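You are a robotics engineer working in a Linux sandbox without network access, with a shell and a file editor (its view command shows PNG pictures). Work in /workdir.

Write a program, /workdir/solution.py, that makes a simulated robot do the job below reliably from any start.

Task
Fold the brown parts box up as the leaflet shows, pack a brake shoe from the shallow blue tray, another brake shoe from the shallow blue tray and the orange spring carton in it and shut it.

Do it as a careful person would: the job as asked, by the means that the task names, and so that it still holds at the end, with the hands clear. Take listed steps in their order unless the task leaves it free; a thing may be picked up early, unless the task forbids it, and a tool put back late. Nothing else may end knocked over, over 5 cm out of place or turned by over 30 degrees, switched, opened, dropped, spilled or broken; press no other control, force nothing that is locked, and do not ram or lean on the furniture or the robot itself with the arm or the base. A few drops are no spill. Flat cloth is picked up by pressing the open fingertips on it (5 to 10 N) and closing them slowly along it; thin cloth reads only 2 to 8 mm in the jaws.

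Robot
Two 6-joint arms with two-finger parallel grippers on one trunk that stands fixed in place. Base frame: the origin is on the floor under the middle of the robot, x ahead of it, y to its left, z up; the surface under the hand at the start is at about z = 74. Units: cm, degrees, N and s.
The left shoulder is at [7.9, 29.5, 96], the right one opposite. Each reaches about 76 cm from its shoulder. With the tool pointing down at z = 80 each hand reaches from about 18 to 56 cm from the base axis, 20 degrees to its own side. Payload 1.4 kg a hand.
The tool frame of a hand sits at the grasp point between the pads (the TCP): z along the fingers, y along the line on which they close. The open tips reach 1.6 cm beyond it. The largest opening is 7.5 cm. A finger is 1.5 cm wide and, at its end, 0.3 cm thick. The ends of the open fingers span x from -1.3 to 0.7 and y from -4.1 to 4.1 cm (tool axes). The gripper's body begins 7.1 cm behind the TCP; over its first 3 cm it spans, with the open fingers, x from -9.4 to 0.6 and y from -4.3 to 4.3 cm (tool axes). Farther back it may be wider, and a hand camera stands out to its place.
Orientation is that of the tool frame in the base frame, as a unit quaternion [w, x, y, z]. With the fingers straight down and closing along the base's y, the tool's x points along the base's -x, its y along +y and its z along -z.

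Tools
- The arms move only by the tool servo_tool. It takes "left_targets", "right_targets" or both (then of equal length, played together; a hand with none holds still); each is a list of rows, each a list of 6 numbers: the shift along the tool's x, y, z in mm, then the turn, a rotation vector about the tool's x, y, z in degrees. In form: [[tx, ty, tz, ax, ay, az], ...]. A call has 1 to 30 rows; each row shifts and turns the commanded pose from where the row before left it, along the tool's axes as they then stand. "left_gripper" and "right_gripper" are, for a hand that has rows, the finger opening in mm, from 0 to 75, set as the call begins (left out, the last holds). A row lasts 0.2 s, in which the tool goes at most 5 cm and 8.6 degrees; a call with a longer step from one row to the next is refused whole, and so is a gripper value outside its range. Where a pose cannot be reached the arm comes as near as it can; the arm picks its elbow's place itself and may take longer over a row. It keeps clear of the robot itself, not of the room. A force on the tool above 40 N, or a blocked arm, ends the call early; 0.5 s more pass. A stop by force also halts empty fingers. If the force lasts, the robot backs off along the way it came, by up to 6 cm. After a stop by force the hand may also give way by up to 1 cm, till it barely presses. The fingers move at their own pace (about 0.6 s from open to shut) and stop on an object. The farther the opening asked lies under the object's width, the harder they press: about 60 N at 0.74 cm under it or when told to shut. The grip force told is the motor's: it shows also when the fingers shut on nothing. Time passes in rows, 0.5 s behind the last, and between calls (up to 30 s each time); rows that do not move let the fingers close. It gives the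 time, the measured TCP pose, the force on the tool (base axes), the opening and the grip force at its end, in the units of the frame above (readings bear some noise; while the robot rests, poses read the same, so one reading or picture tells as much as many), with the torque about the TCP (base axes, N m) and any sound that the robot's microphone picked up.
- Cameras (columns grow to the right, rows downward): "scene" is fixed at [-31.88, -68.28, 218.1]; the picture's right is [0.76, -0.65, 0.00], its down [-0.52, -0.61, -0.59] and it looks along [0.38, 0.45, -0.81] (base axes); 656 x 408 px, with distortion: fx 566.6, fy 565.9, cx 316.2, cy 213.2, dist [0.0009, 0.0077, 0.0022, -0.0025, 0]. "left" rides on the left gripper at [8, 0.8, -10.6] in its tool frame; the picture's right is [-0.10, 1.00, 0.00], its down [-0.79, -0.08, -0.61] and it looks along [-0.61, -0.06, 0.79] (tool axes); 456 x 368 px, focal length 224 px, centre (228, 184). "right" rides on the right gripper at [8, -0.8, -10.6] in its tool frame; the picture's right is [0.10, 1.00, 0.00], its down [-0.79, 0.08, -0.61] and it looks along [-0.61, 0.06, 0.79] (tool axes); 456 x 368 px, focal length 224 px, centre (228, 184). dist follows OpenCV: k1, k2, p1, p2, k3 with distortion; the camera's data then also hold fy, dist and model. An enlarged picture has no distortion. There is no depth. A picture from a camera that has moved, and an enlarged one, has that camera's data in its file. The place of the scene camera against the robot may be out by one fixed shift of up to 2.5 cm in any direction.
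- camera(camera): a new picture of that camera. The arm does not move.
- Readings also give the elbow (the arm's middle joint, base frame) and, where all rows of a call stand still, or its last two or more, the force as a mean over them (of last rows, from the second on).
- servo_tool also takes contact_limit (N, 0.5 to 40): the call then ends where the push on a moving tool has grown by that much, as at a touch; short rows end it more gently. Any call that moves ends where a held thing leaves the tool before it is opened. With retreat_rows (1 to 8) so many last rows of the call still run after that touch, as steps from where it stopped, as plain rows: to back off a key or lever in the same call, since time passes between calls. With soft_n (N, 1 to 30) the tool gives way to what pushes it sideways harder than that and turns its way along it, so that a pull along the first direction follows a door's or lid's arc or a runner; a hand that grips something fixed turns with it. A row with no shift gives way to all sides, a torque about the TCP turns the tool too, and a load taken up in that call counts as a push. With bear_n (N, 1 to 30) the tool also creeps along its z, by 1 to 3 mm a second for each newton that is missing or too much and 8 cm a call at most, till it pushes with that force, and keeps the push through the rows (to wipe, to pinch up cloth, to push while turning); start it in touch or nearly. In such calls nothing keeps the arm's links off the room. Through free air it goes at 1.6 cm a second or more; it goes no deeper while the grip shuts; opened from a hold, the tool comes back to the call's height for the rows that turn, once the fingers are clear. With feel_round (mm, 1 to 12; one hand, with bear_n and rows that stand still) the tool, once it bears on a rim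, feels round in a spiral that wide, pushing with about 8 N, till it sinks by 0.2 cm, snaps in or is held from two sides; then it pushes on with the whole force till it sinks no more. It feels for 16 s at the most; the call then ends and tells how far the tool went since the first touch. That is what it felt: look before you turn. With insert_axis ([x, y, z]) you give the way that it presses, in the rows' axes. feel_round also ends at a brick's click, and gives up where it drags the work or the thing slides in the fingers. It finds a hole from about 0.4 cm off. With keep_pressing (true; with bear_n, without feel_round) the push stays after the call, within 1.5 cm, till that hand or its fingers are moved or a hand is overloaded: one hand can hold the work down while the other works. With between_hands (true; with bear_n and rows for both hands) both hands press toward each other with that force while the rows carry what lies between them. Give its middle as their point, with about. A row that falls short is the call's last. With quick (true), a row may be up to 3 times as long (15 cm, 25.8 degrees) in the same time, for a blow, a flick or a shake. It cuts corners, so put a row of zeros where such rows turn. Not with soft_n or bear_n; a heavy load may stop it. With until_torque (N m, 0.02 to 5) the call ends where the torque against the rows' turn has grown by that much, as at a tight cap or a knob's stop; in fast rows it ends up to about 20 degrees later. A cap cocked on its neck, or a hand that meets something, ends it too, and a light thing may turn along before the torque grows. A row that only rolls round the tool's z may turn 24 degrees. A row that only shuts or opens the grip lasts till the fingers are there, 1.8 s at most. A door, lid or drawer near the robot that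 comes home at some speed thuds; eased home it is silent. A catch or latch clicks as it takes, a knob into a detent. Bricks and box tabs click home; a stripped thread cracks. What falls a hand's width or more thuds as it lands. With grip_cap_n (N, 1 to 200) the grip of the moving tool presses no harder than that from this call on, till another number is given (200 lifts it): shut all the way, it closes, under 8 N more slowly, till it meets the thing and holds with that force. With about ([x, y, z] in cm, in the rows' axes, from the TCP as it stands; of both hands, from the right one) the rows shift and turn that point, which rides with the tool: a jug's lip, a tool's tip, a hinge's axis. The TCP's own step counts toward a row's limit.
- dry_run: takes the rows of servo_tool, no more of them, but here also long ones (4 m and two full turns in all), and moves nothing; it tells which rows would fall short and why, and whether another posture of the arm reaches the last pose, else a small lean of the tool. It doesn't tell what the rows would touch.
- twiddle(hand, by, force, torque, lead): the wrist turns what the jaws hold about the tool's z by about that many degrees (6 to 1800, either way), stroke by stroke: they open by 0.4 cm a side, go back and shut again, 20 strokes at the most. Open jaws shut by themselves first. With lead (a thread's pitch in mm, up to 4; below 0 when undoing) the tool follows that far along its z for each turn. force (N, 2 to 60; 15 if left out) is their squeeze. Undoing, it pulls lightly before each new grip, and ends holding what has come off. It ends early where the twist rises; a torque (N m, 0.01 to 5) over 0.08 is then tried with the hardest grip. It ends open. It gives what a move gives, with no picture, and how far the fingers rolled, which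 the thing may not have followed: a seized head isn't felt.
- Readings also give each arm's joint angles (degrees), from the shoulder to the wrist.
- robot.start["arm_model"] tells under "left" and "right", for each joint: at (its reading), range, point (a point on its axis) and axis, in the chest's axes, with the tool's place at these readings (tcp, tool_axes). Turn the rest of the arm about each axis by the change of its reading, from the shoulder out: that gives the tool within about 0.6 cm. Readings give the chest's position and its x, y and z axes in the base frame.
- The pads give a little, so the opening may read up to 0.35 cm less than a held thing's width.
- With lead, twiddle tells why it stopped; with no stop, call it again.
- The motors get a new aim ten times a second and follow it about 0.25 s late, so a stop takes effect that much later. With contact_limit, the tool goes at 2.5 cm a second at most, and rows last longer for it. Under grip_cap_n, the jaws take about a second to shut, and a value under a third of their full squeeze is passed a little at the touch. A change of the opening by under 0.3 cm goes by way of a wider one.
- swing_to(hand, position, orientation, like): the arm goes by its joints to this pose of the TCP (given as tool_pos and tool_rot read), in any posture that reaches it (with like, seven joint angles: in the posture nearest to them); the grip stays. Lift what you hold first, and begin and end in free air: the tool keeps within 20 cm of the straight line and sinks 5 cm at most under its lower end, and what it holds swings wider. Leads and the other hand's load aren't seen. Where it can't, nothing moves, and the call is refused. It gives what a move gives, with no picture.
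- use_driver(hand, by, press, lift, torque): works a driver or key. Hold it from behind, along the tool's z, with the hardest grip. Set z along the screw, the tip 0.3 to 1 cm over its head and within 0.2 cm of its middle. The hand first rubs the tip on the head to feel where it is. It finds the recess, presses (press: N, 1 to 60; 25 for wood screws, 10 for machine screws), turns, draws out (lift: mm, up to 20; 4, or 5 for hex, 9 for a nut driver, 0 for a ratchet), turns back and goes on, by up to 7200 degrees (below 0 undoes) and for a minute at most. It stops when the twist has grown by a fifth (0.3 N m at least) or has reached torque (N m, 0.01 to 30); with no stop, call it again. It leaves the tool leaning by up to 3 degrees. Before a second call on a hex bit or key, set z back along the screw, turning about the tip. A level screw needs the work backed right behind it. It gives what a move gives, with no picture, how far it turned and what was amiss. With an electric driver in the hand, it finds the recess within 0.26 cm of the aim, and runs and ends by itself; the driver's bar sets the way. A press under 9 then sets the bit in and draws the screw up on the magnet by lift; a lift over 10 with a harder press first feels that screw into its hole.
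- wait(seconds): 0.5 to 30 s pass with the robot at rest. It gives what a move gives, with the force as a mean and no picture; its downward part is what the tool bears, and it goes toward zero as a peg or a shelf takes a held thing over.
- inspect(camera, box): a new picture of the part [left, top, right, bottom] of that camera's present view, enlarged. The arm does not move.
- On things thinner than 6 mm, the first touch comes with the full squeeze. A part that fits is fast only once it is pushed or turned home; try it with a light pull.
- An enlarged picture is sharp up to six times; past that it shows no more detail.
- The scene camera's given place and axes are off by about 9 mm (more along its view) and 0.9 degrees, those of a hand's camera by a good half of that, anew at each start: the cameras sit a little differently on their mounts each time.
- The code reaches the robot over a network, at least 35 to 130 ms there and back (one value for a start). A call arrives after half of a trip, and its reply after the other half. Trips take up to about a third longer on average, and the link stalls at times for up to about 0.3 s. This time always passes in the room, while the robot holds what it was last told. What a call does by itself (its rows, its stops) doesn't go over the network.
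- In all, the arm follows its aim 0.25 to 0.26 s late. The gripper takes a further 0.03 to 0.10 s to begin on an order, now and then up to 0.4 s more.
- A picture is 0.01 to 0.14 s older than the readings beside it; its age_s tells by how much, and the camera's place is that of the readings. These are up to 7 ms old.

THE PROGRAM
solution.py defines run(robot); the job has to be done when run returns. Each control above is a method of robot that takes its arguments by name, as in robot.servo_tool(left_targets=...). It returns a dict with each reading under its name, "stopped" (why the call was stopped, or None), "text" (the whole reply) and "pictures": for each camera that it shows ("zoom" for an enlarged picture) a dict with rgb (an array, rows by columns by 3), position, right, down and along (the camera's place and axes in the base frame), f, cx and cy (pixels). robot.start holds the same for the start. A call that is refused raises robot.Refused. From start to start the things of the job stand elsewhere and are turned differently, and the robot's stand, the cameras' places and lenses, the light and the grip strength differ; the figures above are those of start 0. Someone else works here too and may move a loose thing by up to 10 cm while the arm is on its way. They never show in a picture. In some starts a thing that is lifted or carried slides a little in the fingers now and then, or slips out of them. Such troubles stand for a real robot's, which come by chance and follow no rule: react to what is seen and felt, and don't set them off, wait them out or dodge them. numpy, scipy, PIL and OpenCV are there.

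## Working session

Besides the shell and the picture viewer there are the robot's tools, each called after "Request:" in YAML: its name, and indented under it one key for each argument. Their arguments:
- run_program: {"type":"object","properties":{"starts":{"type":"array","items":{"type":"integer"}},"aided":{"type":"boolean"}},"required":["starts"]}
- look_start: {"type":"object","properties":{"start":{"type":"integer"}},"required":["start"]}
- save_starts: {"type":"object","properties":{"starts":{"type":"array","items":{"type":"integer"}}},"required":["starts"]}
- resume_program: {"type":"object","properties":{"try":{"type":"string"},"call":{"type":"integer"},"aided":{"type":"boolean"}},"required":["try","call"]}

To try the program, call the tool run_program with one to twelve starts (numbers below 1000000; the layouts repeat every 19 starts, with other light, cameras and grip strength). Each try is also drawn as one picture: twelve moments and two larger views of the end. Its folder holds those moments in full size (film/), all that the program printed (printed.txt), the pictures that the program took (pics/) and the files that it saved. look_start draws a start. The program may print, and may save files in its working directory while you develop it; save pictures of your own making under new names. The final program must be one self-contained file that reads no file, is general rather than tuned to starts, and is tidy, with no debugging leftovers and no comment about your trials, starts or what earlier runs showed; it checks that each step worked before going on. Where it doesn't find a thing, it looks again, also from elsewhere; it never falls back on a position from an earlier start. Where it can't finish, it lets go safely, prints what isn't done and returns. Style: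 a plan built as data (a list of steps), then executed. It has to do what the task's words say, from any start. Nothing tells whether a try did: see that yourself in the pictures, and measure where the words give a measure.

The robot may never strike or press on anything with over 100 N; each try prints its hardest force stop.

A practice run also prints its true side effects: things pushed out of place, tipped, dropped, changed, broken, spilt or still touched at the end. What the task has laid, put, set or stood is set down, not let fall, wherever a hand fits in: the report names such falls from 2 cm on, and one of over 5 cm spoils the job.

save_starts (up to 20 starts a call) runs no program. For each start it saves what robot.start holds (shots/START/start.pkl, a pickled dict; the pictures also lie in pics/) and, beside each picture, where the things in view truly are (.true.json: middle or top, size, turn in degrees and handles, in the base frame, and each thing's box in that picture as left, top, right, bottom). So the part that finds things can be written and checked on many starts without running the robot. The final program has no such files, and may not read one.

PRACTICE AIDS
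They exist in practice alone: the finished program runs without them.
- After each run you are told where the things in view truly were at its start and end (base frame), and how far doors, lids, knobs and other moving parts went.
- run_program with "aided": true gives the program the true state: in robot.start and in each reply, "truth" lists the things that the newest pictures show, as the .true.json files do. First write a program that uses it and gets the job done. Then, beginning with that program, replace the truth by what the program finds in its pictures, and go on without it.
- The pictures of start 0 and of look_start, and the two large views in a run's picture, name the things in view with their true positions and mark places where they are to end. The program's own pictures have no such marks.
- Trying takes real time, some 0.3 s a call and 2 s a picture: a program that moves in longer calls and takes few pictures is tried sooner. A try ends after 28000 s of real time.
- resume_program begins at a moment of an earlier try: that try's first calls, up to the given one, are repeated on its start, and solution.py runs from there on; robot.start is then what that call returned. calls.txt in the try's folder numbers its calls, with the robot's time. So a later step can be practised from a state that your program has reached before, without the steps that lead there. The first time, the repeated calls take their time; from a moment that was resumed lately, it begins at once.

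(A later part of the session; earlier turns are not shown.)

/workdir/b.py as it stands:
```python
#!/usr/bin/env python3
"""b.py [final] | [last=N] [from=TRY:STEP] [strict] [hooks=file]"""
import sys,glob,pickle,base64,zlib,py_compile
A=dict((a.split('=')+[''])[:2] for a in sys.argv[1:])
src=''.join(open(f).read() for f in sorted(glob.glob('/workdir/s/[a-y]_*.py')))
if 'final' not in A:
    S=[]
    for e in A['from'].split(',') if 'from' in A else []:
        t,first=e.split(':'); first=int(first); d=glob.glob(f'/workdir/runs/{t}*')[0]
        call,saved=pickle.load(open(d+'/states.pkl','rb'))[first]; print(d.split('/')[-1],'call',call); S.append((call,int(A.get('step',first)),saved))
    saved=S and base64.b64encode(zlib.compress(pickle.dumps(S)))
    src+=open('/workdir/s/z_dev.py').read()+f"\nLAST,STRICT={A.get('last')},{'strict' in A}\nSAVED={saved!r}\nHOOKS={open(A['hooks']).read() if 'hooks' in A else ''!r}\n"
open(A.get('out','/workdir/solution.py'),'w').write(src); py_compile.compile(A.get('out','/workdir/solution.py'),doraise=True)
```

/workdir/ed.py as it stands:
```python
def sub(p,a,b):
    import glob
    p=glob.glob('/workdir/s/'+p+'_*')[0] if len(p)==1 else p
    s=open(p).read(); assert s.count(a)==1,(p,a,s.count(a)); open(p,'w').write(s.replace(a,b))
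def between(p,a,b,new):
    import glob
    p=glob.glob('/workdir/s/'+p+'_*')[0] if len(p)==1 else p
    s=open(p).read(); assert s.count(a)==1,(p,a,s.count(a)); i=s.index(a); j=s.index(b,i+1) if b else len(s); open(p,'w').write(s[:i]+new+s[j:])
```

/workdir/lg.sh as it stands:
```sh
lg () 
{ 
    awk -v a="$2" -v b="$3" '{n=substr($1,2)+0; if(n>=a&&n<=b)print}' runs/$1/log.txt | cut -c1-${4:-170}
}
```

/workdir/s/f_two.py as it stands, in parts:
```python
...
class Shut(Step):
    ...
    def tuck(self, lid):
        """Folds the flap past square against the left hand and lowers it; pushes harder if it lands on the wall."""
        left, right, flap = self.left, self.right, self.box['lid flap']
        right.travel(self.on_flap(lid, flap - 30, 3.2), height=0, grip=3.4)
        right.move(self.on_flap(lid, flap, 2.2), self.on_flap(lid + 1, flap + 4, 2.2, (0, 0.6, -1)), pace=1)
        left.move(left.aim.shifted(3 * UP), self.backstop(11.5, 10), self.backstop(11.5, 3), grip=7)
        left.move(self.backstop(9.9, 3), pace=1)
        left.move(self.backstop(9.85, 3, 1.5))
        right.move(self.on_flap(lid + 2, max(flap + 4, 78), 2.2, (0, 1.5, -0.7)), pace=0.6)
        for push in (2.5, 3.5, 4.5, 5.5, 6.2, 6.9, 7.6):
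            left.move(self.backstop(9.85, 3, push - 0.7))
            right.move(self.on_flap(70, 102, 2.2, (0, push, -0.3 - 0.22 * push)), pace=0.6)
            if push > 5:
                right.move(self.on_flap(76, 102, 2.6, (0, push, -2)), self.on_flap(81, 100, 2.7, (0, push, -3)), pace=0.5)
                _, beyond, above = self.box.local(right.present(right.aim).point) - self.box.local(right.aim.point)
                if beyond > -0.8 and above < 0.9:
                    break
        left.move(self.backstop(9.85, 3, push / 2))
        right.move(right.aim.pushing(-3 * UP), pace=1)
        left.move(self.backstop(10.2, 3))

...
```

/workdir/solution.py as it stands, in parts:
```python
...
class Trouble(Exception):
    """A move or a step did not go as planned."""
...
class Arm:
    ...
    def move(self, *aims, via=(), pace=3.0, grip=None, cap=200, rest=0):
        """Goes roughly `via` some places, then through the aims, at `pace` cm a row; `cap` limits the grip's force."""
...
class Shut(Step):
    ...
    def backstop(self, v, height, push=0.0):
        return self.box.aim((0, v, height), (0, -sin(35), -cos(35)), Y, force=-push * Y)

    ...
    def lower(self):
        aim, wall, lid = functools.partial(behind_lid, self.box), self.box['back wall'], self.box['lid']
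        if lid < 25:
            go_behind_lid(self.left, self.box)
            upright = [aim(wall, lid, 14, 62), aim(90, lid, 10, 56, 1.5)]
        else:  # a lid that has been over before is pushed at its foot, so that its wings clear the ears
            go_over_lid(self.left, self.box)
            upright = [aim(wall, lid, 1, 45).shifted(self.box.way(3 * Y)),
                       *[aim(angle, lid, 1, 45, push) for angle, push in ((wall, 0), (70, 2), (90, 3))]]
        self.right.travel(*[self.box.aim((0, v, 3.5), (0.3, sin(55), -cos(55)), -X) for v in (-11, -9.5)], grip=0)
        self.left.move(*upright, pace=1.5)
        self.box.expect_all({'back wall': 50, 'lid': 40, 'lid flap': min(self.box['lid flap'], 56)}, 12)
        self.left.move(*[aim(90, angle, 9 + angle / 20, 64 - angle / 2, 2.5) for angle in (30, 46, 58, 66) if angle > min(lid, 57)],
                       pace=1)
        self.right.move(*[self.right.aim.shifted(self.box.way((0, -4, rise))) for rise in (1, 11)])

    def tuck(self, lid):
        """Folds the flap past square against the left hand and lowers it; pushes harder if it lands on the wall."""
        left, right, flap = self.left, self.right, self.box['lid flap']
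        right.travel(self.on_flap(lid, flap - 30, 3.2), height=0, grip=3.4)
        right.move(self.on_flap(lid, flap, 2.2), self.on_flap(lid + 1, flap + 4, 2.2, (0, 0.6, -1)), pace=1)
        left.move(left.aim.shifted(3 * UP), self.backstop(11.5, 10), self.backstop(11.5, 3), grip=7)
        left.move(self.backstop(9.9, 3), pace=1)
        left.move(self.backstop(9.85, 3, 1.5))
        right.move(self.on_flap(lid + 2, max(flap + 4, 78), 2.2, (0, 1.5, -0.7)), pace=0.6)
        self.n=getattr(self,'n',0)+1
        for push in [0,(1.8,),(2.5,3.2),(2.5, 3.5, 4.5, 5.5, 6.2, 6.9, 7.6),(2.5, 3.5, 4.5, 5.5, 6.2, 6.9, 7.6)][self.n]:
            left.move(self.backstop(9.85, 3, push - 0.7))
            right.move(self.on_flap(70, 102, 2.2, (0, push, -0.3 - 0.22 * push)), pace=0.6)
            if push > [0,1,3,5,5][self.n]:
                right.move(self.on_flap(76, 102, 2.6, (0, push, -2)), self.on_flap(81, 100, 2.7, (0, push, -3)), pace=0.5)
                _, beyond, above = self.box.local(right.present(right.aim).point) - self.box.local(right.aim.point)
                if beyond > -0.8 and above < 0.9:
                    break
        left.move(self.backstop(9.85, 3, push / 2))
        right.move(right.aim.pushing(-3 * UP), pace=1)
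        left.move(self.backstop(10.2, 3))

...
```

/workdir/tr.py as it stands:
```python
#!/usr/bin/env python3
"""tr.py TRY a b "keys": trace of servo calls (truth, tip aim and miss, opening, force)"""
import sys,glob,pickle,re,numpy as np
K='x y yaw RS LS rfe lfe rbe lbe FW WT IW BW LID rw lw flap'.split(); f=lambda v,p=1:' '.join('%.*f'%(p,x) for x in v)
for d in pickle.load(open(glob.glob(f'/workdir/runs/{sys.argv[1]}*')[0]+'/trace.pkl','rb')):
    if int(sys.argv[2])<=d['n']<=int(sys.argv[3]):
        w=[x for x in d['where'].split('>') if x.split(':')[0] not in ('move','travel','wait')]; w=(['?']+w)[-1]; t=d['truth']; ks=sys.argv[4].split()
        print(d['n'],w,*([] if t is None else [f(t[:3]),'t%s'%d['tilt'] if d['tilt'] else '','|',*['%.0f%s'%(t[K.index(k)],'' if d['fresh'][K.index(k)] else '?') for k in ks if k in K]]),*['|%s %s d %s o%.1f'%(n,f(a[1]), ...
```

```bash
cd /workdir; . ./lg.sh; lg 097_start94 566 900 200; ./tr.py 097 577 900 "BW LID flap" | grep -v '|L -\?0.0 9.[89]'| cut -c1-120
```

```text
[593]   LOOK FAILED [34.7 14.4 -2.9] e[ 0.7 -0.8 -1.1] BW=88(+39) LID=93(+40) flap=86(+79) q0.95,0.48,285
[593]   look [34.7 15.  -2.3] e[ 0.7 -0.2 -0.4] rbe=83(-5) lbe=80(-7) BW=51 LID=77(+24) rw=53(-36) flap=86(+79) q0.96,0.66,300
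[622]   LOOK FAILED [34.7 15.  -2.3] e[ 0.3 -0.5 -1.1] rbe=83(-5) lbe=80(-7) BW=88(+38) LID=93(+39) rw=53(-36) flap=86(+88) q0.96,0.58,319
[622]   look [35.1 15.2 -1.5] e[ 0.7 -0.3 -0.3] rbe=81(-7) lbe=80(-7) BW=51 LID=77(+22) rw=51(-38) flap=86(+88) q0.96,0.68,310
[664]   LOOK FAILED [35.1 15.2 -1.5] e[ 0.2  1.1 -0.1] rbe=81(-7) lbe=80(-7) BW=88(+38) LID=93(+39) rw=51(-38) flap=86(+88) q0.96,0.54,280
[664]   look [35.7 13.9 -1.6] e[ 0.8 -0.2 -0.2] rbe=81(-7) lbe=80(-7) BW=52(+2) LID=59(+5) rw=64(-25) flap=86(+88) q0.96,0.86,336
[697]   LOOK FAILED [35.7 13.9 -1.6] e[ 0.8  1.3 -0. ] rbe=81(-7) lbe=80(-7) BW=88(+38) LID=93(+39) rw=64(-25) flap=86(+90) q0.96,0.58,309
[697]   look [35.8 12.2 -2. ] e[ 0.9 -0.4 -0.5] rbe=81(-7) lbe=81(-6) BW=52(+2) LID=54 rw=70(-19) flap=86(+90) q0.96,0.92,359
[697] FAILED shut the lid
[698] END [34.9 12.6 -1.5] t0 RS=89 LS=89 rbe=88 lbe=87 FW=90 WT=85 IW?=92 BW=50 LID=54 rw=89 lw=88 flap=-4 t=1385/296
577 tuck:1456 33.7 14.6 -2.3  | 90 70 67 |R 0.0 -8.3 9.7 d -0.0 -0.4 -0.2 o3.4
579 tuck:1460 33.7 14.6 -2.3  | 90 72 82 |R 0.0 -7.6 9.0 d -0.0 -0.7 -0.4 o3.4
580 tuck:1462 33.8 14.8 -1.5  | 86 80 78 |R 0.0 -8.1 5.3 d 0.3 -0.0 2.0 o3.4
582 tuck:1467 33.8 14.9 -1.6  | 86 80 78 |R 0.0 -8.1 5.3 d 0.3 -0.0 1.9 o3.4
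583 tuck:1468 34.0 15.2 -1.8  | 86 81 74 |L -0.0 10.2 3.0 d 0.2 0.3 0.0 o7.0
584 press:1472 33.9 15.2 -2.0  | 90 85 46 |R 0.0 -5.5 7.7 d -0.2 -1.1 -1.1 o3.4
585 press:1473 33.9 15.2 -1.8  | 90 85 46 |R 0.0 -5.5 7.7 d -0.4 -0.9 -1.1 o5.4
586 press:1474 33.9 15.2 -1.8  | 88 90 15 |R -0.0 -5.8 5.4 d -0.5 -0.4 0.4 o5.4
587 press:1475 33.9 15.2 -2.0  | 88 92 -9 |R -0.0 -5.8 5.4 d -0.4 -0.4 0.1 o5.5
588 press:1476 34.0 15.2 -1.8  | 87 64 4 |R 4.0 -3.5 12.8 d -0.1 -0.0 0.1 o5.4
589 press:1478 34.0 15.2 -1.8  | 84 67 5 |L -0.0 16.0 16.0 d 0.2 -0.0 -0.0 o7.0
590 watch:836 34.0 15.2 -1.8  | 49 53 7 |R -2.3 -27.6 20.0 d -0.1 -0.1 0.0 o7.5
591 press:1480 34.0 15.2 -1.8  | 49 53 7
594 go_over_lid:1342 34.0 15.2 -1.8  | 57 59 7 |L 0.0 3.0 23.3 d 0.1 0.1 0.0 o0.0
595 lower:1441 34.0 15.2 -2.0  | 57 59 7 |R 0.0 -9.5 3.5 d 0.0 -0.1 0.1 o0.0
596 lower:1442 34.0 15.2 -2.0  | 90 65 7 |L 1.0 8.2 5.6 d -0.0 0.1 0.0 o0.0
597 lower:1444 34.0 15.2 -2.3  | 85 73 8 |L 1.0 -2.0 10.4 d -0.4 0.2 -0.5 o0.0
598 lower:1446 34.0 15.2 -2.3  | 85 73 8 |R 0.0 -13.5 14.5 d 0.0 -0.0 0.1 o0.0
599 tuck:1451 34.0 15.3 -2.1  | 85 73 7 |R 0.0 -10.0 12.0 d -0.0 -0.2 0.0 o3.4
600 tuck:1452 34.0 15.3 -2.3  | 85 73 7 |R -0.0 -8.7 10.5 d -0.1 -0.2 -0.2 o3.4
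601 tuck:1453 34.0 15.3 -2.3  | 85 70 7 |L -0.0 11.5 3.0 d 0.0 0.0 0.1 o7.0
604 tuck:1456 34.1 14.9 -1.8  | 85 71 7 |R 0.0 -8.3 9.7 d -0.1 -0.4 0.3 o3.4
606 tuck:1460 34.3 15.3 -1.1  | 85 74 7 |R 0.0 -7.6 9.0 d 0.1 -1.2 -0.0 o3.3
608 tuck:1460 34.4 15.4 -1.1  | 85 74 7 |R 0.0 -7.6 9.0 d 0.1 -1.2 -0.2 o3.4
609 tuck:1462 34.4 15.5 -1.2  | 88 86 -3 |R 0.0 -8.1 5.3 d 0.1 -0.9 -0.8 o3.4
611 tuck:1467 34.4 15.5 -1.2  | 90 86 -6 |R 0.0 -8.1 5.3 d 0.0 -1.0 -1.1 o3.4
612 tuck:1468 34.4 15.5 -1.2  | 90 86 -6 |L 0.0 10.2 3.0 d 0.1 -0.0 0.1 o7.0
613 press:1472 34.4 15.5 -1.2  | 88 86 -28 |R 0.0 -5.5 7.7 d 0.1 -0.9 -0.8 o3.4
614 press:1473 34.4 15.5 -1.2  | 90 87 -5 |R 0.0 -5.5 7.7 d -0.4 -1.0 -1.3 o5.4
615 press:1474 34.4 15.5 -1.2  | 88 91 -12 |R 0.0 -5.8 5.4 d -0.5 -0.8 0.1 o5.4
616 press:1475 34.4 15.5 -1.2  | 88 92 -28 |R 0.0 -5.8 5.4 d -0.5 -0.7 0.0 o5.5
617 press:1476 34.4 15.5 -1.2  | 87 63 -5 |R 4.0 -3.5 12.8 d 0.0 -0.1 0.2 o5.4
618 press:1478 34.4 15.5 -1.2  | 84 66 -5 |L 0.0 16.0 16.0 d 0.1 -0.0 0.0 o7.0
619 watch:836 34.4 15.5 -1.2  | 50 54 -2 |R -2.6 -28.1 20.0 d -0.1 -0.1 0.1 o7.5
620 press:1480 34.4 15.5 -1.2  | 50 54 -2
623 go_over_lid:1342 34.4 15.5 -1.2  | 57 60 -2 |L 0.0 2.9 23.2 d 0.1 0.1 0.1 o0.0
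624 lower:1441 34.4 15.5 -1.2  | 57 60 -2 |R -0.0 -9.5 3.5 d 0.1 -0.1 0.2 o0.0
625 lower:1442 34.4 15.4 -1.4  | 90 63 -2 |L 1.0 8.2 5.6 d -0.0 0.2 0.0 o0.0
626 lower:1444 34.4 15.4 -1.7  | 85 73 -2 |L 1.0 -2.0 10.4 d -0.5 0.1 -0.6 o0.0
627 lower:1446 34.4 15.4 -1.7  | 85 73 -2 |R -0.0 -13.5 14.5 d -0.1 -0.0 0.1 o0.0
628 tuck:1451 34.4 15.4 -1.7  | 85 73 -2 |R -0.0 -10.0 12.0 d 0.1 -0.2 0.1 o3.4
629 tuck:1452 34.4 15.4 -1.7  | 85 73 -2 |R -0.0 -8.7 10.5 d -0.1 -0.2 -0.1 o3.4
630 tuck:1453 34.4 15.4 -1.7  | 85 71 -2 |L -0.0 11.5 3.0 d 0.0 0.0 -0.1 o7.0
633 tuck:1456 34.5 15.0 -0.9  | 85 71 -2 |R 0.0 -8.3 9.7 d -0.2 -0.5 0.3 o3.4
635 tuck:1460 34.7 15.5 -0.2  | 86 70 -2 |R -0.0 -7.6 9.0 d -0.2 0.5 0.2 o3.4
637 tuck:1460 34.6 14.6 -0.9  | 85 67 -2 |R -0.0 -7.6 9.0 d -0.0 0.9 0.7 o3.4
639 tuck:1460 34.5 14.1 -1.1  | 85 65 -2 |R -0.0 -7.6 9.0 d -0.1 1.3 1.0 o3.4
641 tuck:1460 34.5 13.7 -0.9  | 83 63 -2 |R -0.0 -7.6 9.0 d -0.1 1.7 1.4 o3.4
642 tuck:1462 34.4 13.9 -1.7  | 86 78 -37 |R -0.0 -8.1 5.3 d -0.3 0.9 1.1 o3.5
644 tuck:1460 34.5 13.6 -1.5  | 84 62 -5 |R -0.0 -7.6 9.0 d -0.1 1.8 1.6 o3.4
645 tuck:1462 34.5 13.9 -1.4  | 86 77 -38 |R -0.0 -8.1 5.3 d -0.3 1.0 1.2 o3.4
647 tuck:1460 34.5 13.4 -1.5  | 82 62 -5 |R -0.0 -7.6 9.0 d -0.2 2.1 1.9 o3.4
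648 tuck:1462 34.7 13.8 -0.9  | 84 66 -6 |R -0.0 -8.1 5.3 d -0.1 2.2 4.0 o3.4
650 tuck:1460 34.6 13.4 -1.4  | 82 61 -6 |R -0.0 -7.6 9.0 d -0.1 2.3 2.1 o3.4
651 tuck:1462 34.7 13.6 -0.9  | 83 63 6 |R -0.0 -8.1 5.3 d -0.0 2.8 4.8 o3.4
653 tuck:1467 34.7 14.0 -2.0  | 90 82 -21 |R -0.0 -8.1 5.3 d -0.1 -0.5 -0.6 o3.4
654 tuck:1468 34.7 14.0 -2.0  | 90 82 -21 |L -0.0 10.2 3.0 d 0.1 -0.0 0.1 o7.0
655 press:1472 34.7 14.0 -2.0  | 87 84 -47 |R -0.0 -5.5 7.7 d -0.2 -0.1 -0.1 o3.4
656 press:1473 34.7 14.2 -2.1  | 89 81 -24 |R -0.0 -5.5 7.7 d -0.1 0.2 -0.1 o5.5
657 press:1474 34.7 14.2 -2.1  | 88 82 -21 |R 0.0 -5.8 5.4 d -0.1 0.5 2.2 o5.5
658 press:1475 34.7 14.2 -2.1  | 88 82 -21 |R 0.0 -5.8 5.4 d -0.0 0.5 2.3 o5.4
659 press:1476 34.9 14.3 -1.2  | 83 64 -6 |R 4.0 -3.6 12.8 d -0.1 0.1 0.2 o5.4
660 press:1478 34.9 14.3 -1.2  | 83 64 -6 |L -0.0 16.0 16.0 d 0.0 -0.0 -0.0 o7.0
661 watch:836 34.9 14.1 -1.4  | 50 54 -2 |R -3.3 -28.3 20.0 d 0.1 0.0 0.1 o7.5
662 press:1480 34.9 14.1 -1.4  | 50 54 -2
665 go_over_lid:1342 34.9 14.1 -1.4  | 50 54 -2 |L 0.0 8.9 26.6 d 0.1 0.0 0.1 o0.0
666 lower:1441 34.9 14.1 -1.4  | 50 54 -2 |R 0.0 -9.5 3.5 d 0.1 -0.2 0.1 o0.0
667 lower:1442 34.9 14.0 -1.4  | 88 62 -2 |L 1.0 8.4 5.9 d -0.0 -0.0 -0.1 o0.0
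668 lower:1444 34.9 14.0 -1.4  | 85 73 -2 |L 1.0 -2.0 10.4 d -0.5 0.2 -0.5 o0.0
669 lower:1446 34.9 14.0 -1.4  | 85 73 -2 |R -0.0 -13.5 14.5 d 0.0 -0.1 0.0 o0.0
670 tuck:1451 34.9 14.0 -1.4  | 85 73 -2 |R 0.0 -10.0 12.0 d 0.1 -0.1 0.1 o3.4
671 tuck:1452 34.9 14.0 -1.4  | 85 73 -2 |R -0.0 -8.7 10.5 d -0.1 -0.1 -0.1 o3.4
672 tuck:1453 34.9 14.0 -1.4  | 85 70 -2 |L 0.0 11.5 3.0 d 0.1 -0.1 0.0 o7.0
675 tuck:1456 34.9 13.6 -0.9  | 85 70 -2 |R 0.0 -8.3 9.7 d -0.1 -0.5 0.4 o3.4
677 tuck:1460 34.9 13.7 -0.8  | 85 68 -2 |R -0.0 -7.6 9.0 d 0.0 0.7 0.7 o3.4
679 tuck:1460 34.9 13.1 -1.1  | 84 67 -2 |R -0.0 -7.6 9.0 d 0.1 1.0 0.9 o3.4
681 tuck:1460 34.8 12.6 -1.5  | 84 65 -2 |R -0.0 -7.6 9.0 d 0.0 1.3 1.1 o3.4
683 tuck:1460 34.8 12.1 -1.4  | 83 63 -2 |R -0.0 -7.6 9.0 d 0.0 1.6 1.4 o3.4
684 tuck:1462 34.8 12.4 -1.5  | 86 79 -35 |R 0.0 -8.1 5.3 d -0.2 0.8 0.9 o3.4
686 tuck:1467 34.8 12.4 -1.7  | 90 81 -21 |R 0.0 -8.1 5.3 d -0.1 -0.4 -0.4 o3.4
687 tuck:1468 34.8 12.4 -1.7  | 90 81 -21 |L 0.0 10.2 3.0 d -0.0 -0.1 0.1 o7.0
688 press:1472 34.8 12.4 -1.7  | 87 83 -49 |R 0.0 -5.5 7.7 d -0.2 0.0 0.1 o3.5
689 press:1473 34.8 12.7 -1.7  | 88 82 -26 |R 0.0 -5.5 7.7 d -0.1 0.3 -0.0 o5.4
690 press:1474 34.8 12.7 -1.7  | 87 83 -22 |R -0.0 -5.8 5.4 d -0.2 0.5 2.3 o5.3
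691 press:1475 34.8 12.7 -1.7  | 87 83 -22 |R -0.0 -5.8 5.4 d -0.1 0.6 2.4 o5.3
692 press:1476 34.9 12.7 -1.2  | 83 64 -7 |R 4.0 -3.6 12.8 d -0.3 0.1 0.2 o5.3
693 press:1478 34.9 12.7 -1.2  | 83 64 -7 |L 0.0 16.0 16.0 d 0.1 -0.1 -0.0 o7.0
694 watch:836 34.9 12.6 -1.5  | 50 54 -4 |R -4.0 -27.0 20.0 d 0.0 -0.0 0.2 o7.5
695 press:1480 34.9 12.6 -1.5  | 50 54 -4
```

```bash
cd /workdir; python3 - <<'E'
from ed import *
sub('f',"for push in (2.5, 3.5, 4.5, 5.5, 6.2, 6.9, 7.6):","for push in (2.5, 3.5, 4.5, 5.5, 6.2, 6.9, 5, 3):")
sub('f',"""                    break
        left.move(self.backstop(9.85, 3, push / 2))""","""                    break
        else:
            raise Trouble('the flap does not go in behind the front wall')
        left.move(self.backstop(9.85, 3, push / 2))""")
sub('f',"{'back wall': 50, 'lid': 40, 'lid flap': min(self.box['lid flap'], 56)}, 12)","{'back wall': 49, 'lid': 46, 'lid flap': min(self.box['lid flap'], 60)}, 6)")
E
./b.py from=094_start94:18; python3 - <<'E'
from ed import *
sub('solution.py',"for push in (2.5, 3.5, 4.5, 5.5, 6.2, 6.9, 5, 3):","self.n=getattr(self,'n',0)+1\n        for push in [0,(2.5,3.5,3.2,2.5),(2.5,3.5, 4.5, 5.5, 6.2, 6.9, 5, 3)][min(2,self.n)]:")
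sub('solution.py',"            if push > 5:\n","            if push > [0,3.3,2,5,5][self.n]:\n")
E
```

```text
094_start94 call 535
```

Request:
resume_program:
  try: "094_start94"
  call: 535
  aided: true

```text
start 94: the program ran to its end; ended at 1177 s after 61 calls; force stops 0; side effects: none; picture: runs/098_start94/film.png
truly, at the start (base frame, cm): brown parts box middle [40.8, 26.2, 74.1], turned 1.0 degrees; brake shoe middle [54.9, -7.6, 75.4], turned 88.0 degrees; brown parts box inside top [40.8, 26.4, 74.3], turned 1.0 degrees; brake shoe middle [45.4, -7.9, 75.4], turned 95.0 degrees; orange spring carton middle [64.3, -7.3, 75.4], turned 88.0 degrees; green t-shirt middle [40.5, -43.3, 79.3], its own corners (two of the hem, then the upper outer ends) [[47.1, -42.4, 74.6], [45.9, -39.8, 74.5], [49.2, -43.5, 74.5], [42.7, -32.7, 79.8]], the middle of its top edge [37.3, -39.6, 84.7], 11% lying open; large white tub middle [53.5, -44.0, 78.2], turned -90.0 degrees; brown parts box left side middle [28.6, 25.9, 74.1], turned to 0.0 degrees (shut 90.0, open 0.0); brown parts box left front ear middle [28.9, 14.2, 74.1], turned to -0.0 degrees (shut 90.0, open 0.0); brown parts box front wall middle [41.1, 14.5, 74.1], turned to -0.0 degrees (shut 90.0, open 0.0); brown parts box left back ear middle [28.3, 37.6, 74.1], turned to 0.0 degrees (shut 90.0, open 0.0); brown parts box wall top middle [41.2, 11.6, 74.1], turned to -0.0 degrees (shut 90.0, open 0.0); red t-shirt middle [64.3, -43.4, 79.3], its own corners (two of the hem, then the upper outer ends) [[63.4, -36.9, 74.6], [60.8, -38.1, 74.5], [64.5, -34.8, 74.5], [53.7, -41.3, 79.8]], the middle of its top edge [60.6, -46.7, 84.7], 11% lying open; brown parts box back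 wall middle [40.5, 38.0, 74.1], turned to -0.0 degrees (shut 90.0, open 0.0); brown parts box inner wall middle [41.3, 8.8, 74.1], turned to -0.0 degrees (shut 90.0, open 0.0); brown parts box right side middle [53.0, 26.5, 74.1], turned to 0.0 degrees (shut 90.0, open 0.0)
truly, at the end (base frame, cm): brown parts box back wall middle [33.8, 23.8, 76.7], turned to 87.6 degrees (shut 90.0, open 0.0); brown parts box lid middle [33.6, 15.3, 78.9], turned to 94.5 degrees (shut 90.0, open 0.0); brown parts box left lid wing middle [24.4, 15.2, 76.9], turned to 89.7 degrees (shut 90.0, open 0.0); brown parts box right side middle [43.2, 14.3, 76.7], turned to 89.6 degrees (shut 90.0, open 0.0); brown parts box left side middle [23.9, 14.8, 76.7], turned to 89.6 degrees (shut 90.0, open 0.0); brown parts box wall top middle [33.4, 5.7, 79.3], turned to 86.1 degrees (shut 90.0, open 0.0); brown parts box front wall middle [33.3, 5.4, 76.7], turned to 89.5 degrees (shut 90.0, open 0.0); brown parts box inner wall middle [33.4, 6.1, 76.8], turned to 93.9 degrees (shut 90.0, open 0.0); shallow blue tray middle [54.9, -7.6, 74.5], turned 92.0 degrees; green t-shirt middle [40.5, -43.3, 79.3], its own corners (two of the hem, then the upper outer ends) [[47.1, -42.4, 74.6], [45.9, -39.8, 74.5], [49.2, -43.5, 74.5], [42.7, -32.7, 79.8]], the middle of its top edge [37.3, -39.6, 84.7], 11% lying open; box leaflet middle [72.6, 30.6, 87.3], turned -83.0 degrees; large white tub middle [53.5, -44.0, 78.2], turned -90.0 degrees
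truly, parts that move: brown parts box left side turns from 90 (shut) to 0 (open) degrees: 0 at the start, 0 to 89.6 on the way, 89.6 at the end; brown parts box left front ear turns from 90 (shut) to 0 (open) degrees: -0 at the start, -0 to -0 on the way, -0 at the end; brown parts box front wall turns from 90 (shut) to 0 (open) degrees: -0 at the start, -0 to 89.5 on the way, 89.5 at the end; brown parts box left back ear turns from 90 (shut) to 0 (open) degrees: 0 at the start, 0 to 89.6 on the way, 89.5 at the end; brown parts box wall top turns from 90 (shut) to 0 (open) degrees: -0 at the start, -0 to 87.6 on the way, 86.1 at the end; brown parts box back wall turns from 90 (shut) to 0 (open) degrees: -0 at the start, -0 to 90.5 on the way, 87.6 at the end; brown parts box inner wall turns from 90 (shut) to 0 (open) degrees: -0 at the start, -0 to 93.9 on the way, 93.9 at the end; brown parts box right side turns from 90 (shut) to 0 (open) degrees: 0 at the start, 0 to 89.6 on the way, 89.6 at the end
```

```bash
cd /workdir; . ./lg.sh; lg 098_start94 566 900 200; ./tr.py 098 579 900 "BW LID flap" | grep -v '|L -\?0.0 9.[89]'| cut -c1-120 | head -50
```

```text
[595]   look [34.5 14.4 -2. ] e[ 0.9 -0.2 -0.5] rbe=82(-8) lbe=82(-8) BW=90(+2) LID=93(-2) flap=86(+2) q0.98,0.96,538
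[595] ALL DONE
[596] END [33.6 14.6 -1.5] t0 RS=90 LS=90 rbe?=90 lbe?=90 FW=90 WT=86 IW=94 BW=88 LID=94 rw?=89 lw=90 flap?=84 t=1176/92
579 tuck:1460 33.6 14.7 -1.2  | 89 72 86 |R -0.0 -7.6 9.0 d -0.1 -0.7 -0.4 o3.4
581 tuck:1460 33.6 14.7 -1.2  | 89 71 90 |R -0.0 -7.6 9.0 d -0.1 -0.5 -0.2 o3.4
582 tuck:1462 33.6 14.7 -1.2  | 87 84 92 |R 0.0 -8.1 5.3 d -0.1 -0.2 0.1 o3.4
584 tuck:1469 33.6 14.6 -1.4  | 87 84 92 |R 0.0 -8.1 5.3 d 0.0 -0.2 0.1 o3.4
585 tuck:1470 33.6 14.6 -1.4  | 87 84 92 |L 0.0 10.2 3.0 d -0.0 -0.1 0.0 o7.0
586 press:1474 33.6 14.6 -1.2  | 87 85 91 |R 0.0 -5.5 7.7 d -0.1 -0.3 -0.3 o3.4
587 press:1475 33.6 14.6 -1.2  | 87 86 91 |R 0.0 -5.5 7.7 d -0.4 -0.3 -0.6 o5.4
588 press:1476 33.5 14.6 -1.4  | 88 94 84 |R -0.0 -5.8 5.4 d -0.6 -0.9 -0.7 o5.4
589 press:1477 33.5 14.6 -1.4  | 88 95 84 |R -0.0 -5.8 5.4 d -0.6 -0.9 -0.6 o5.5
590 press:1478 33.6 14.6 -1.5  | 88 94 84 |R 4.0 -3.5 12.8 d -0.1 -0.2 -0.0 o5.4
591 press:1480 33.6 14.6 -1.5  | 88 94 84 |L -0.0 16.0 16.0 d 0.1 -0.1 -0.1 o7.0
592 watch:836 33.6 14.6 -1.5  | 88 94 84? |R -2.6 -27.7 20.0 d -0.1 -0.3 -0.0 o7.5
593 press:1482 33.6 14.6 -1.5  | 88 94 84?
```

```bash
cd /workdir; ./b.py from=094_start94:18; python3 - <<'E'
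from ed import *
sub('solution.py',"for push in (2.5, 3.5, 4.5, 5.5, 6.2, 6.9, 5, 3):","self.n=getattr(self,'n',0)+1\n        for push in [0,(2.3,3.5,3),(2.3,3.5, 4.5, 5.5, 6.2, 6.9, 5, 3)][min(2,self.n)]:")
sub('solution.py',"            if push > 5:\n","            if push > 5 or push==2.3:\n")
E
```

```text
094_start94 call 535
```

Request:
resume_program:
  try: "094_start94"
  call: 535
  aided: true

```text
start 94: the program ran to its end; ended at 1240 s after 95 calls; force stops 0; side effects: none; picture: runs/099_start94/film.png
truly, at the start (base frame, cm): brown parts box middle [40.8, 26.2, 74.1], turned 1.0 degrees; brake shoe middle [54.9, -7.6, 75.4], turned 88.0 degrees; brown parts box inside top [40.8, 26.4, 74.3], turned 1.0 degrees; brake shoe middle [45.4, -7.9, 75.4], turned 95.0 degrees; orange spring carton middle [64.3, -7.3, 75.4], turned 88.0 degrees; green t-shirt middle [40.5, -43.3, 79.3], its own corners (two of the hem, then the upper outer ends) [[47.1, -42.4, 74.6], [45.9, -39.8, 74.5], [49.2, -43.5, 74.5], [42.7, -32.7, 79.8]], the middle of its top edge [37.3, -39.6, 84.7], 11% lying open; large white tub middle [53.5, -44.0, 78.2], turned -90.0 degrees; brown parts box left side middle [28.6, 25.9, 74.1], turned to 0.0 degrees (shut 90.0, open 0.0); brown parts box left front ear middle [28.9, 14.2, 74.1], turned to -0.0 degrees (shut 90.0, open 0.0); brown parts box front wall middle [41.1, 14.5, 74.1], turned to -0.0 degrees (shut 90.0, open 0.0); brown parts box left back ear middle [28.3, 37.6, 74.1], turned to 0.0 degrees (shut 90.0, open 0.0); brown parts box wall top middle [41.2, 11.6, 74.1], turned to -0.0 degrees (shut 90.0, open 0.0); red t-shirt middle [64.3, -43.4, 79.3], its own corners (two of the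 hem, then the upper outer ends) [[63.4, -36.9, 74.6], [60.8, -38.1, 74.5], [64.5, -34.8, 74.5], [53.7, -41.3, 79.8]], the middle of its top edge [60.6, -46.7, 84.7], 11% lying open; brown parts box back wall middle [40.5, 38.0, 74.1], turned to -0.0 degrees (shut 90.0, open 0.0); brown parts box inner wall middle [41.3, 8.8, 74.1], turned to -0.0 degrees (shut 90.0, open 0.0); brown parts box right side middle [53.0, 26.5, 74.1], turned to 0.0 degrees (shut 90.0, open 0.0)
truly, at the end (base frame, cm): brown parts box back wall middle [33.9, 24.1, 76.7], turned to 87.6 degrees (shut 90.0, open 0.0); brown parts box lid middle [33.6, 15.6, 78.9], turned to 94.5 degrees (shut 90.0, open 0.0); brown parts box left lid wing middle [24.4, 15.6, 76.9], turned to 89.7 degrees (shut 90.0, open 0.0); brown parts box right side middle [43.3, 14.5, 76.7], turned to 89.6 degrees (shut 90.0, open 0.0); brown parts box left side middle [23.9, 15.2, 76.7], turned to 89.6 degrees (shut 90.0, open 0.0); brown parts box wall top middle [33.3, 6.0, 79.3], turned to 86.5 degrees (shut 90.0, open 0.0); brown parts box front wall middle [33.3, 5.7, 76.7], turned to 89.4 degrees (shut 90.0, open 0.0); brown parts box inner wall middle [33.3, 6.4, 76.8], turned to 92.7 degrees (shut 90.0, open 0.0); shallow blue tray middle [54.8, -7.6, 74.5], turned 92.0 degrees; green t-shirt middle [40.5, -43.3, 79.3], its own corners (two of the hem, then the upper outer ends) [[47.1, -42.4, 74.6], [45.9, -39.8, 74.5], [49.2, -43.5, 74.5], [42.7, -32.7, 79.8]], the middle of its top edge [37.3, -39.6, 84.7], 11% lying open; box leaflet middle [72.6, 30.6, 87.3], turned -83.0 degrees; large white tub middle [53.5, -44.0, 78.2], turned -90.0 degrees
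truly, parts that move: brown parts box left side turns from 90 (shut) to 0 (open) degrees: 0 at the start, 0 to 89.6 on the way, 89.6 at the end; brown parts box left front ear turns from 90 (shut) to 0 (open) degrees: -0 at the start, -0 to -0 on the way, -0 at the end; brown parts box front wall turns from 90 (shut) to 0 (open) degrees: -0 at the start, -0 to 90.5 on the way, 89.4 at the end; brown parts box left back ear turns from 90 (shut) to 0 (open) degrees: 0 at the start, 0 to 90 on the way, 89.6 at the end; brown parts box wall top turns from 90 (shut) to 0 (open) degrees: -0 at the start, -0 to 87.6 on the way, 86.5 at the end; brown parts box back wall turns from 90 (shut) to 0 (open) degrees: -0 at the start, -0 to 90.5 on the way, 87.6 at the end; brown parts box inner wall turns from 90 (shut) to 0 (open) degrees: -0 at the start, -0 to 92.7 on the way, 92.7 at the end; brown parts box right side turns from 90 (shut) to 0 (open) degrees: 0 at the start, 0 to 89.6 on the way, 89.6 at the end
```

```bash
cd /workdir; . ./lg.sh; lg 099_start94 566 900 200; ./tr.py 099 579 900 "BW LID flap" | grep -v '|L -\?0.0 9.[89]'| cut -c1-120 | head -50
```

```text
[584] TROUBLE the flap does not go in behind the front wall act:1429>tuck:1467 [33.6 14.7 -2. ] t0 RS=89 LS?=89 rbe=89 lbe=89 FW=89 WT=87 IW=92 BW=86 LID=74 rw=89 lw=90 flap=84
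[595]   look [34.7 14.8 -2.4] e[ 1.1 -0.7 -0.3] WT=84(-3) BW=42(-8) LID=55(+10) flap=49(-2) q0.99,0.94,354
[629]   look [34.6 14.7 -2.6] e[ 1.  -0.2 -0.6] rbe=82(-7) lbe=82(-8) IW=96(+4) BW=90(+2) LID=93(-2) flap=86 q0.98,0.96,540
[629] ALL DONE
[630] END [33.6 14.9 -2. ] t0 RS=90 LS=90 rbe?=90 lbe?=90 FW=89 WT=86 IW=93 BW=88 LID=94 rw?=89 lw=90 flap?=85 t=1239/149
579 tuck:1460 33.5 14.7 -2.3  | 90 71 87 |R 0.0 -7.6 9.0 d -0.1 -0.6 -0.3 o3.4
580 tuck:1462 33.6 14.7 -2.3  | 86 80 83 |R 0.0 -8.1 5.3 d -0.0 -0.2 1.8 o3.4
582 tuck:1460 33.6 14.7 -2.0  | 86 74 84 |R 0.0 -7.6 9.0 d -0.0 -0.3 -0.2 o3.4
584 tuck:1460 33.6 14.7 -2.0  | 86 74 84 |R 0.0 -7.6 9.0 d -0.0 -0.3 -0.1 o3.4
587 resync:330 33.7 15.5 -2.3  | 86 76 66
588 let_go:859 33.7 15.5 -2.0  | 86 76 64 |R 0.0 -7.6 9.0 d 0.0 -0.2 -0.0 o3.4
589 loosen:339 33.7 15.5 -2.0  | 86 77 60 |R 0.0 -7.6 9.0 d 0.1 -0.2 -0.0 o4.4
590 recover:349 33.7 15.5 -2.0  | 84 69 54 |R 0.0 -7.6 9.0 d 0.1 -0.1 3.0 o4.4
591 resync:330 33.7 15.5 -2.0  | 84 68 54
592 watch:836 33.7 15.5 -2.0  | 81 58 52 |R -2.1 -27.6 20.0 d -0.1 0.1 0.0 o7.5
593 go_over_lid:1342 33.6 15.5 -2.0  | 50 46 52 |L 0.0 15.6 27.9 d 0.0 0.1 0.1 o0.0
596 go_over_lid:1342 33.6 15.5 -2.1  | 50 46 52 |L 0.0 15.0 27.4 d -0.1 -0.1 0.0 o0.0
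597 lower:1441 33.6 15.5 -2.1  | 50 46 52 |R 0.0 -9.5 3.5 d -0.0 -0.1 -0.1 o0.0
598 lower:1442 33.6 15.1 -2.0  | 90 52 52 |L 1.0 8.4 6.0 d -0.2 0.1 -0.2 o0.0
599 lower:1444 33.6 15.1 -2.1  | 90 68 51 |L 1.0 -2.0 10.4 d -0.6 0.2 -0.5 o0.0
600 lower:1446 33.6 15.1 -2.1  | 90 68 51 |R 0.0 -13.5 14.5 d -0.1 0.0 -0.0 o0.0
601 tuck:1451 33.6 15.1 -2.1  | 90 68 51 |R 0.0 -10.0 12.4 d 0.0 -0.0 -0.1 o3.4
602 tuck:1452 33.6 15.1 -2.1  | 88 70 51 |R 0.0 -8.9 10.7 d -0.1 -0.1 -0.2 o3.4
603 tuck:1453 33.6 15.1 -2.1  | 88 71 51 |L 0.0 11.5 3.0 d -0.1 0.1 -0.0 o7.0
606 tuck:1456 33.6 15.0 -2.1  | 88 72 66 |R 0.0 -8.3 9.7 d -0.1 -0.4 -0.4 o3.4
608 tuck:1460 33.6 15.0 -2.1  | 88 73 86 |R -0.0 -7.6 9.0 d -0.2 -0.5 -0.4 o3.4
609 tuck:1462 33.7 15.1 -2.0  | 86 79 86 |R -0.0 -8.1 5.3 d 0.0 0.0 1.8 o3.4
611 tuck:1460 33.7 15.2 -1.8  | 86 74 87 |R -0.0 -7.6 9.0 d 0.0 -0.1 -0.2 o3.4
613 tuck:1460 33.7 15.2 -1.8  | 87 72 93 |R -0.0 -7.6 9.0 d -0.0 0.1 -0.0 o3.4
615 tuck:1460 33.7 15.1 -2.0  | 89 69 102 |R -0.0 -7.6 9.0 d -0.0 0.4 0.3 o3.4
616 tuck:1462 33.7 15.1 -2.0  | 90 81 103 |R -0.0 -8.1 5.3 d -0.1 0.3 -0.0 o3.4
618 tuck:1469 33.7 15.1 -1.8  | 90 82 102 |R -0.0 -8.1 5.3 d 0.1 0.1 -0.0 o3.4
619 tuck:1470 33.7 15.1 -1.8  | 87 84 95 |L 0.0 10.2 3.0 d -0.2 -0.0 0.0 o7.0
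620 press:1474 33.6 14.9 -2.0  | 87 86 91 |R -0.0 -5.5 7.7 d -0.1 -0.4 -0.5 o3.4
621 press:1475 33.6 14.9 -2.0  | 87 87 91 |R -0.0 -5.5 7.7 d -0.3 -0.3 -0.8 o5.4
622 press:1476 33.6 14.8 -2.0  | 88 94 85 |R 0.0 -5.8 5.4 d -0.5 -0.6 -0.6 o5.4
623 press:1477 33.6 14.8 -2.0  | 88 94 85 |R 0.0 -5.8 5.4 d -0.4 -0.6 -0.6 o5.4
624 press:1478 33.6 14.9 -2.0  | 88 94 85 |R 4.0 -3.5 12.8 d -0.1 0.0 0.1 o5.4
625 press:1480 33.6 14.9 -2.0  | 88 94 85 |L -0.0 16.0 16.0 d 0.0 -0.0 0.0 o7.0
626 watch:836 33.6 14.9 -2.0  | 88 94 85 |R -2.6 -28.0 20.0 d -0.1 0.0 0.0 o7.5
627 press:1482 33.6 14.9 -2.0  | 88 94 85
```

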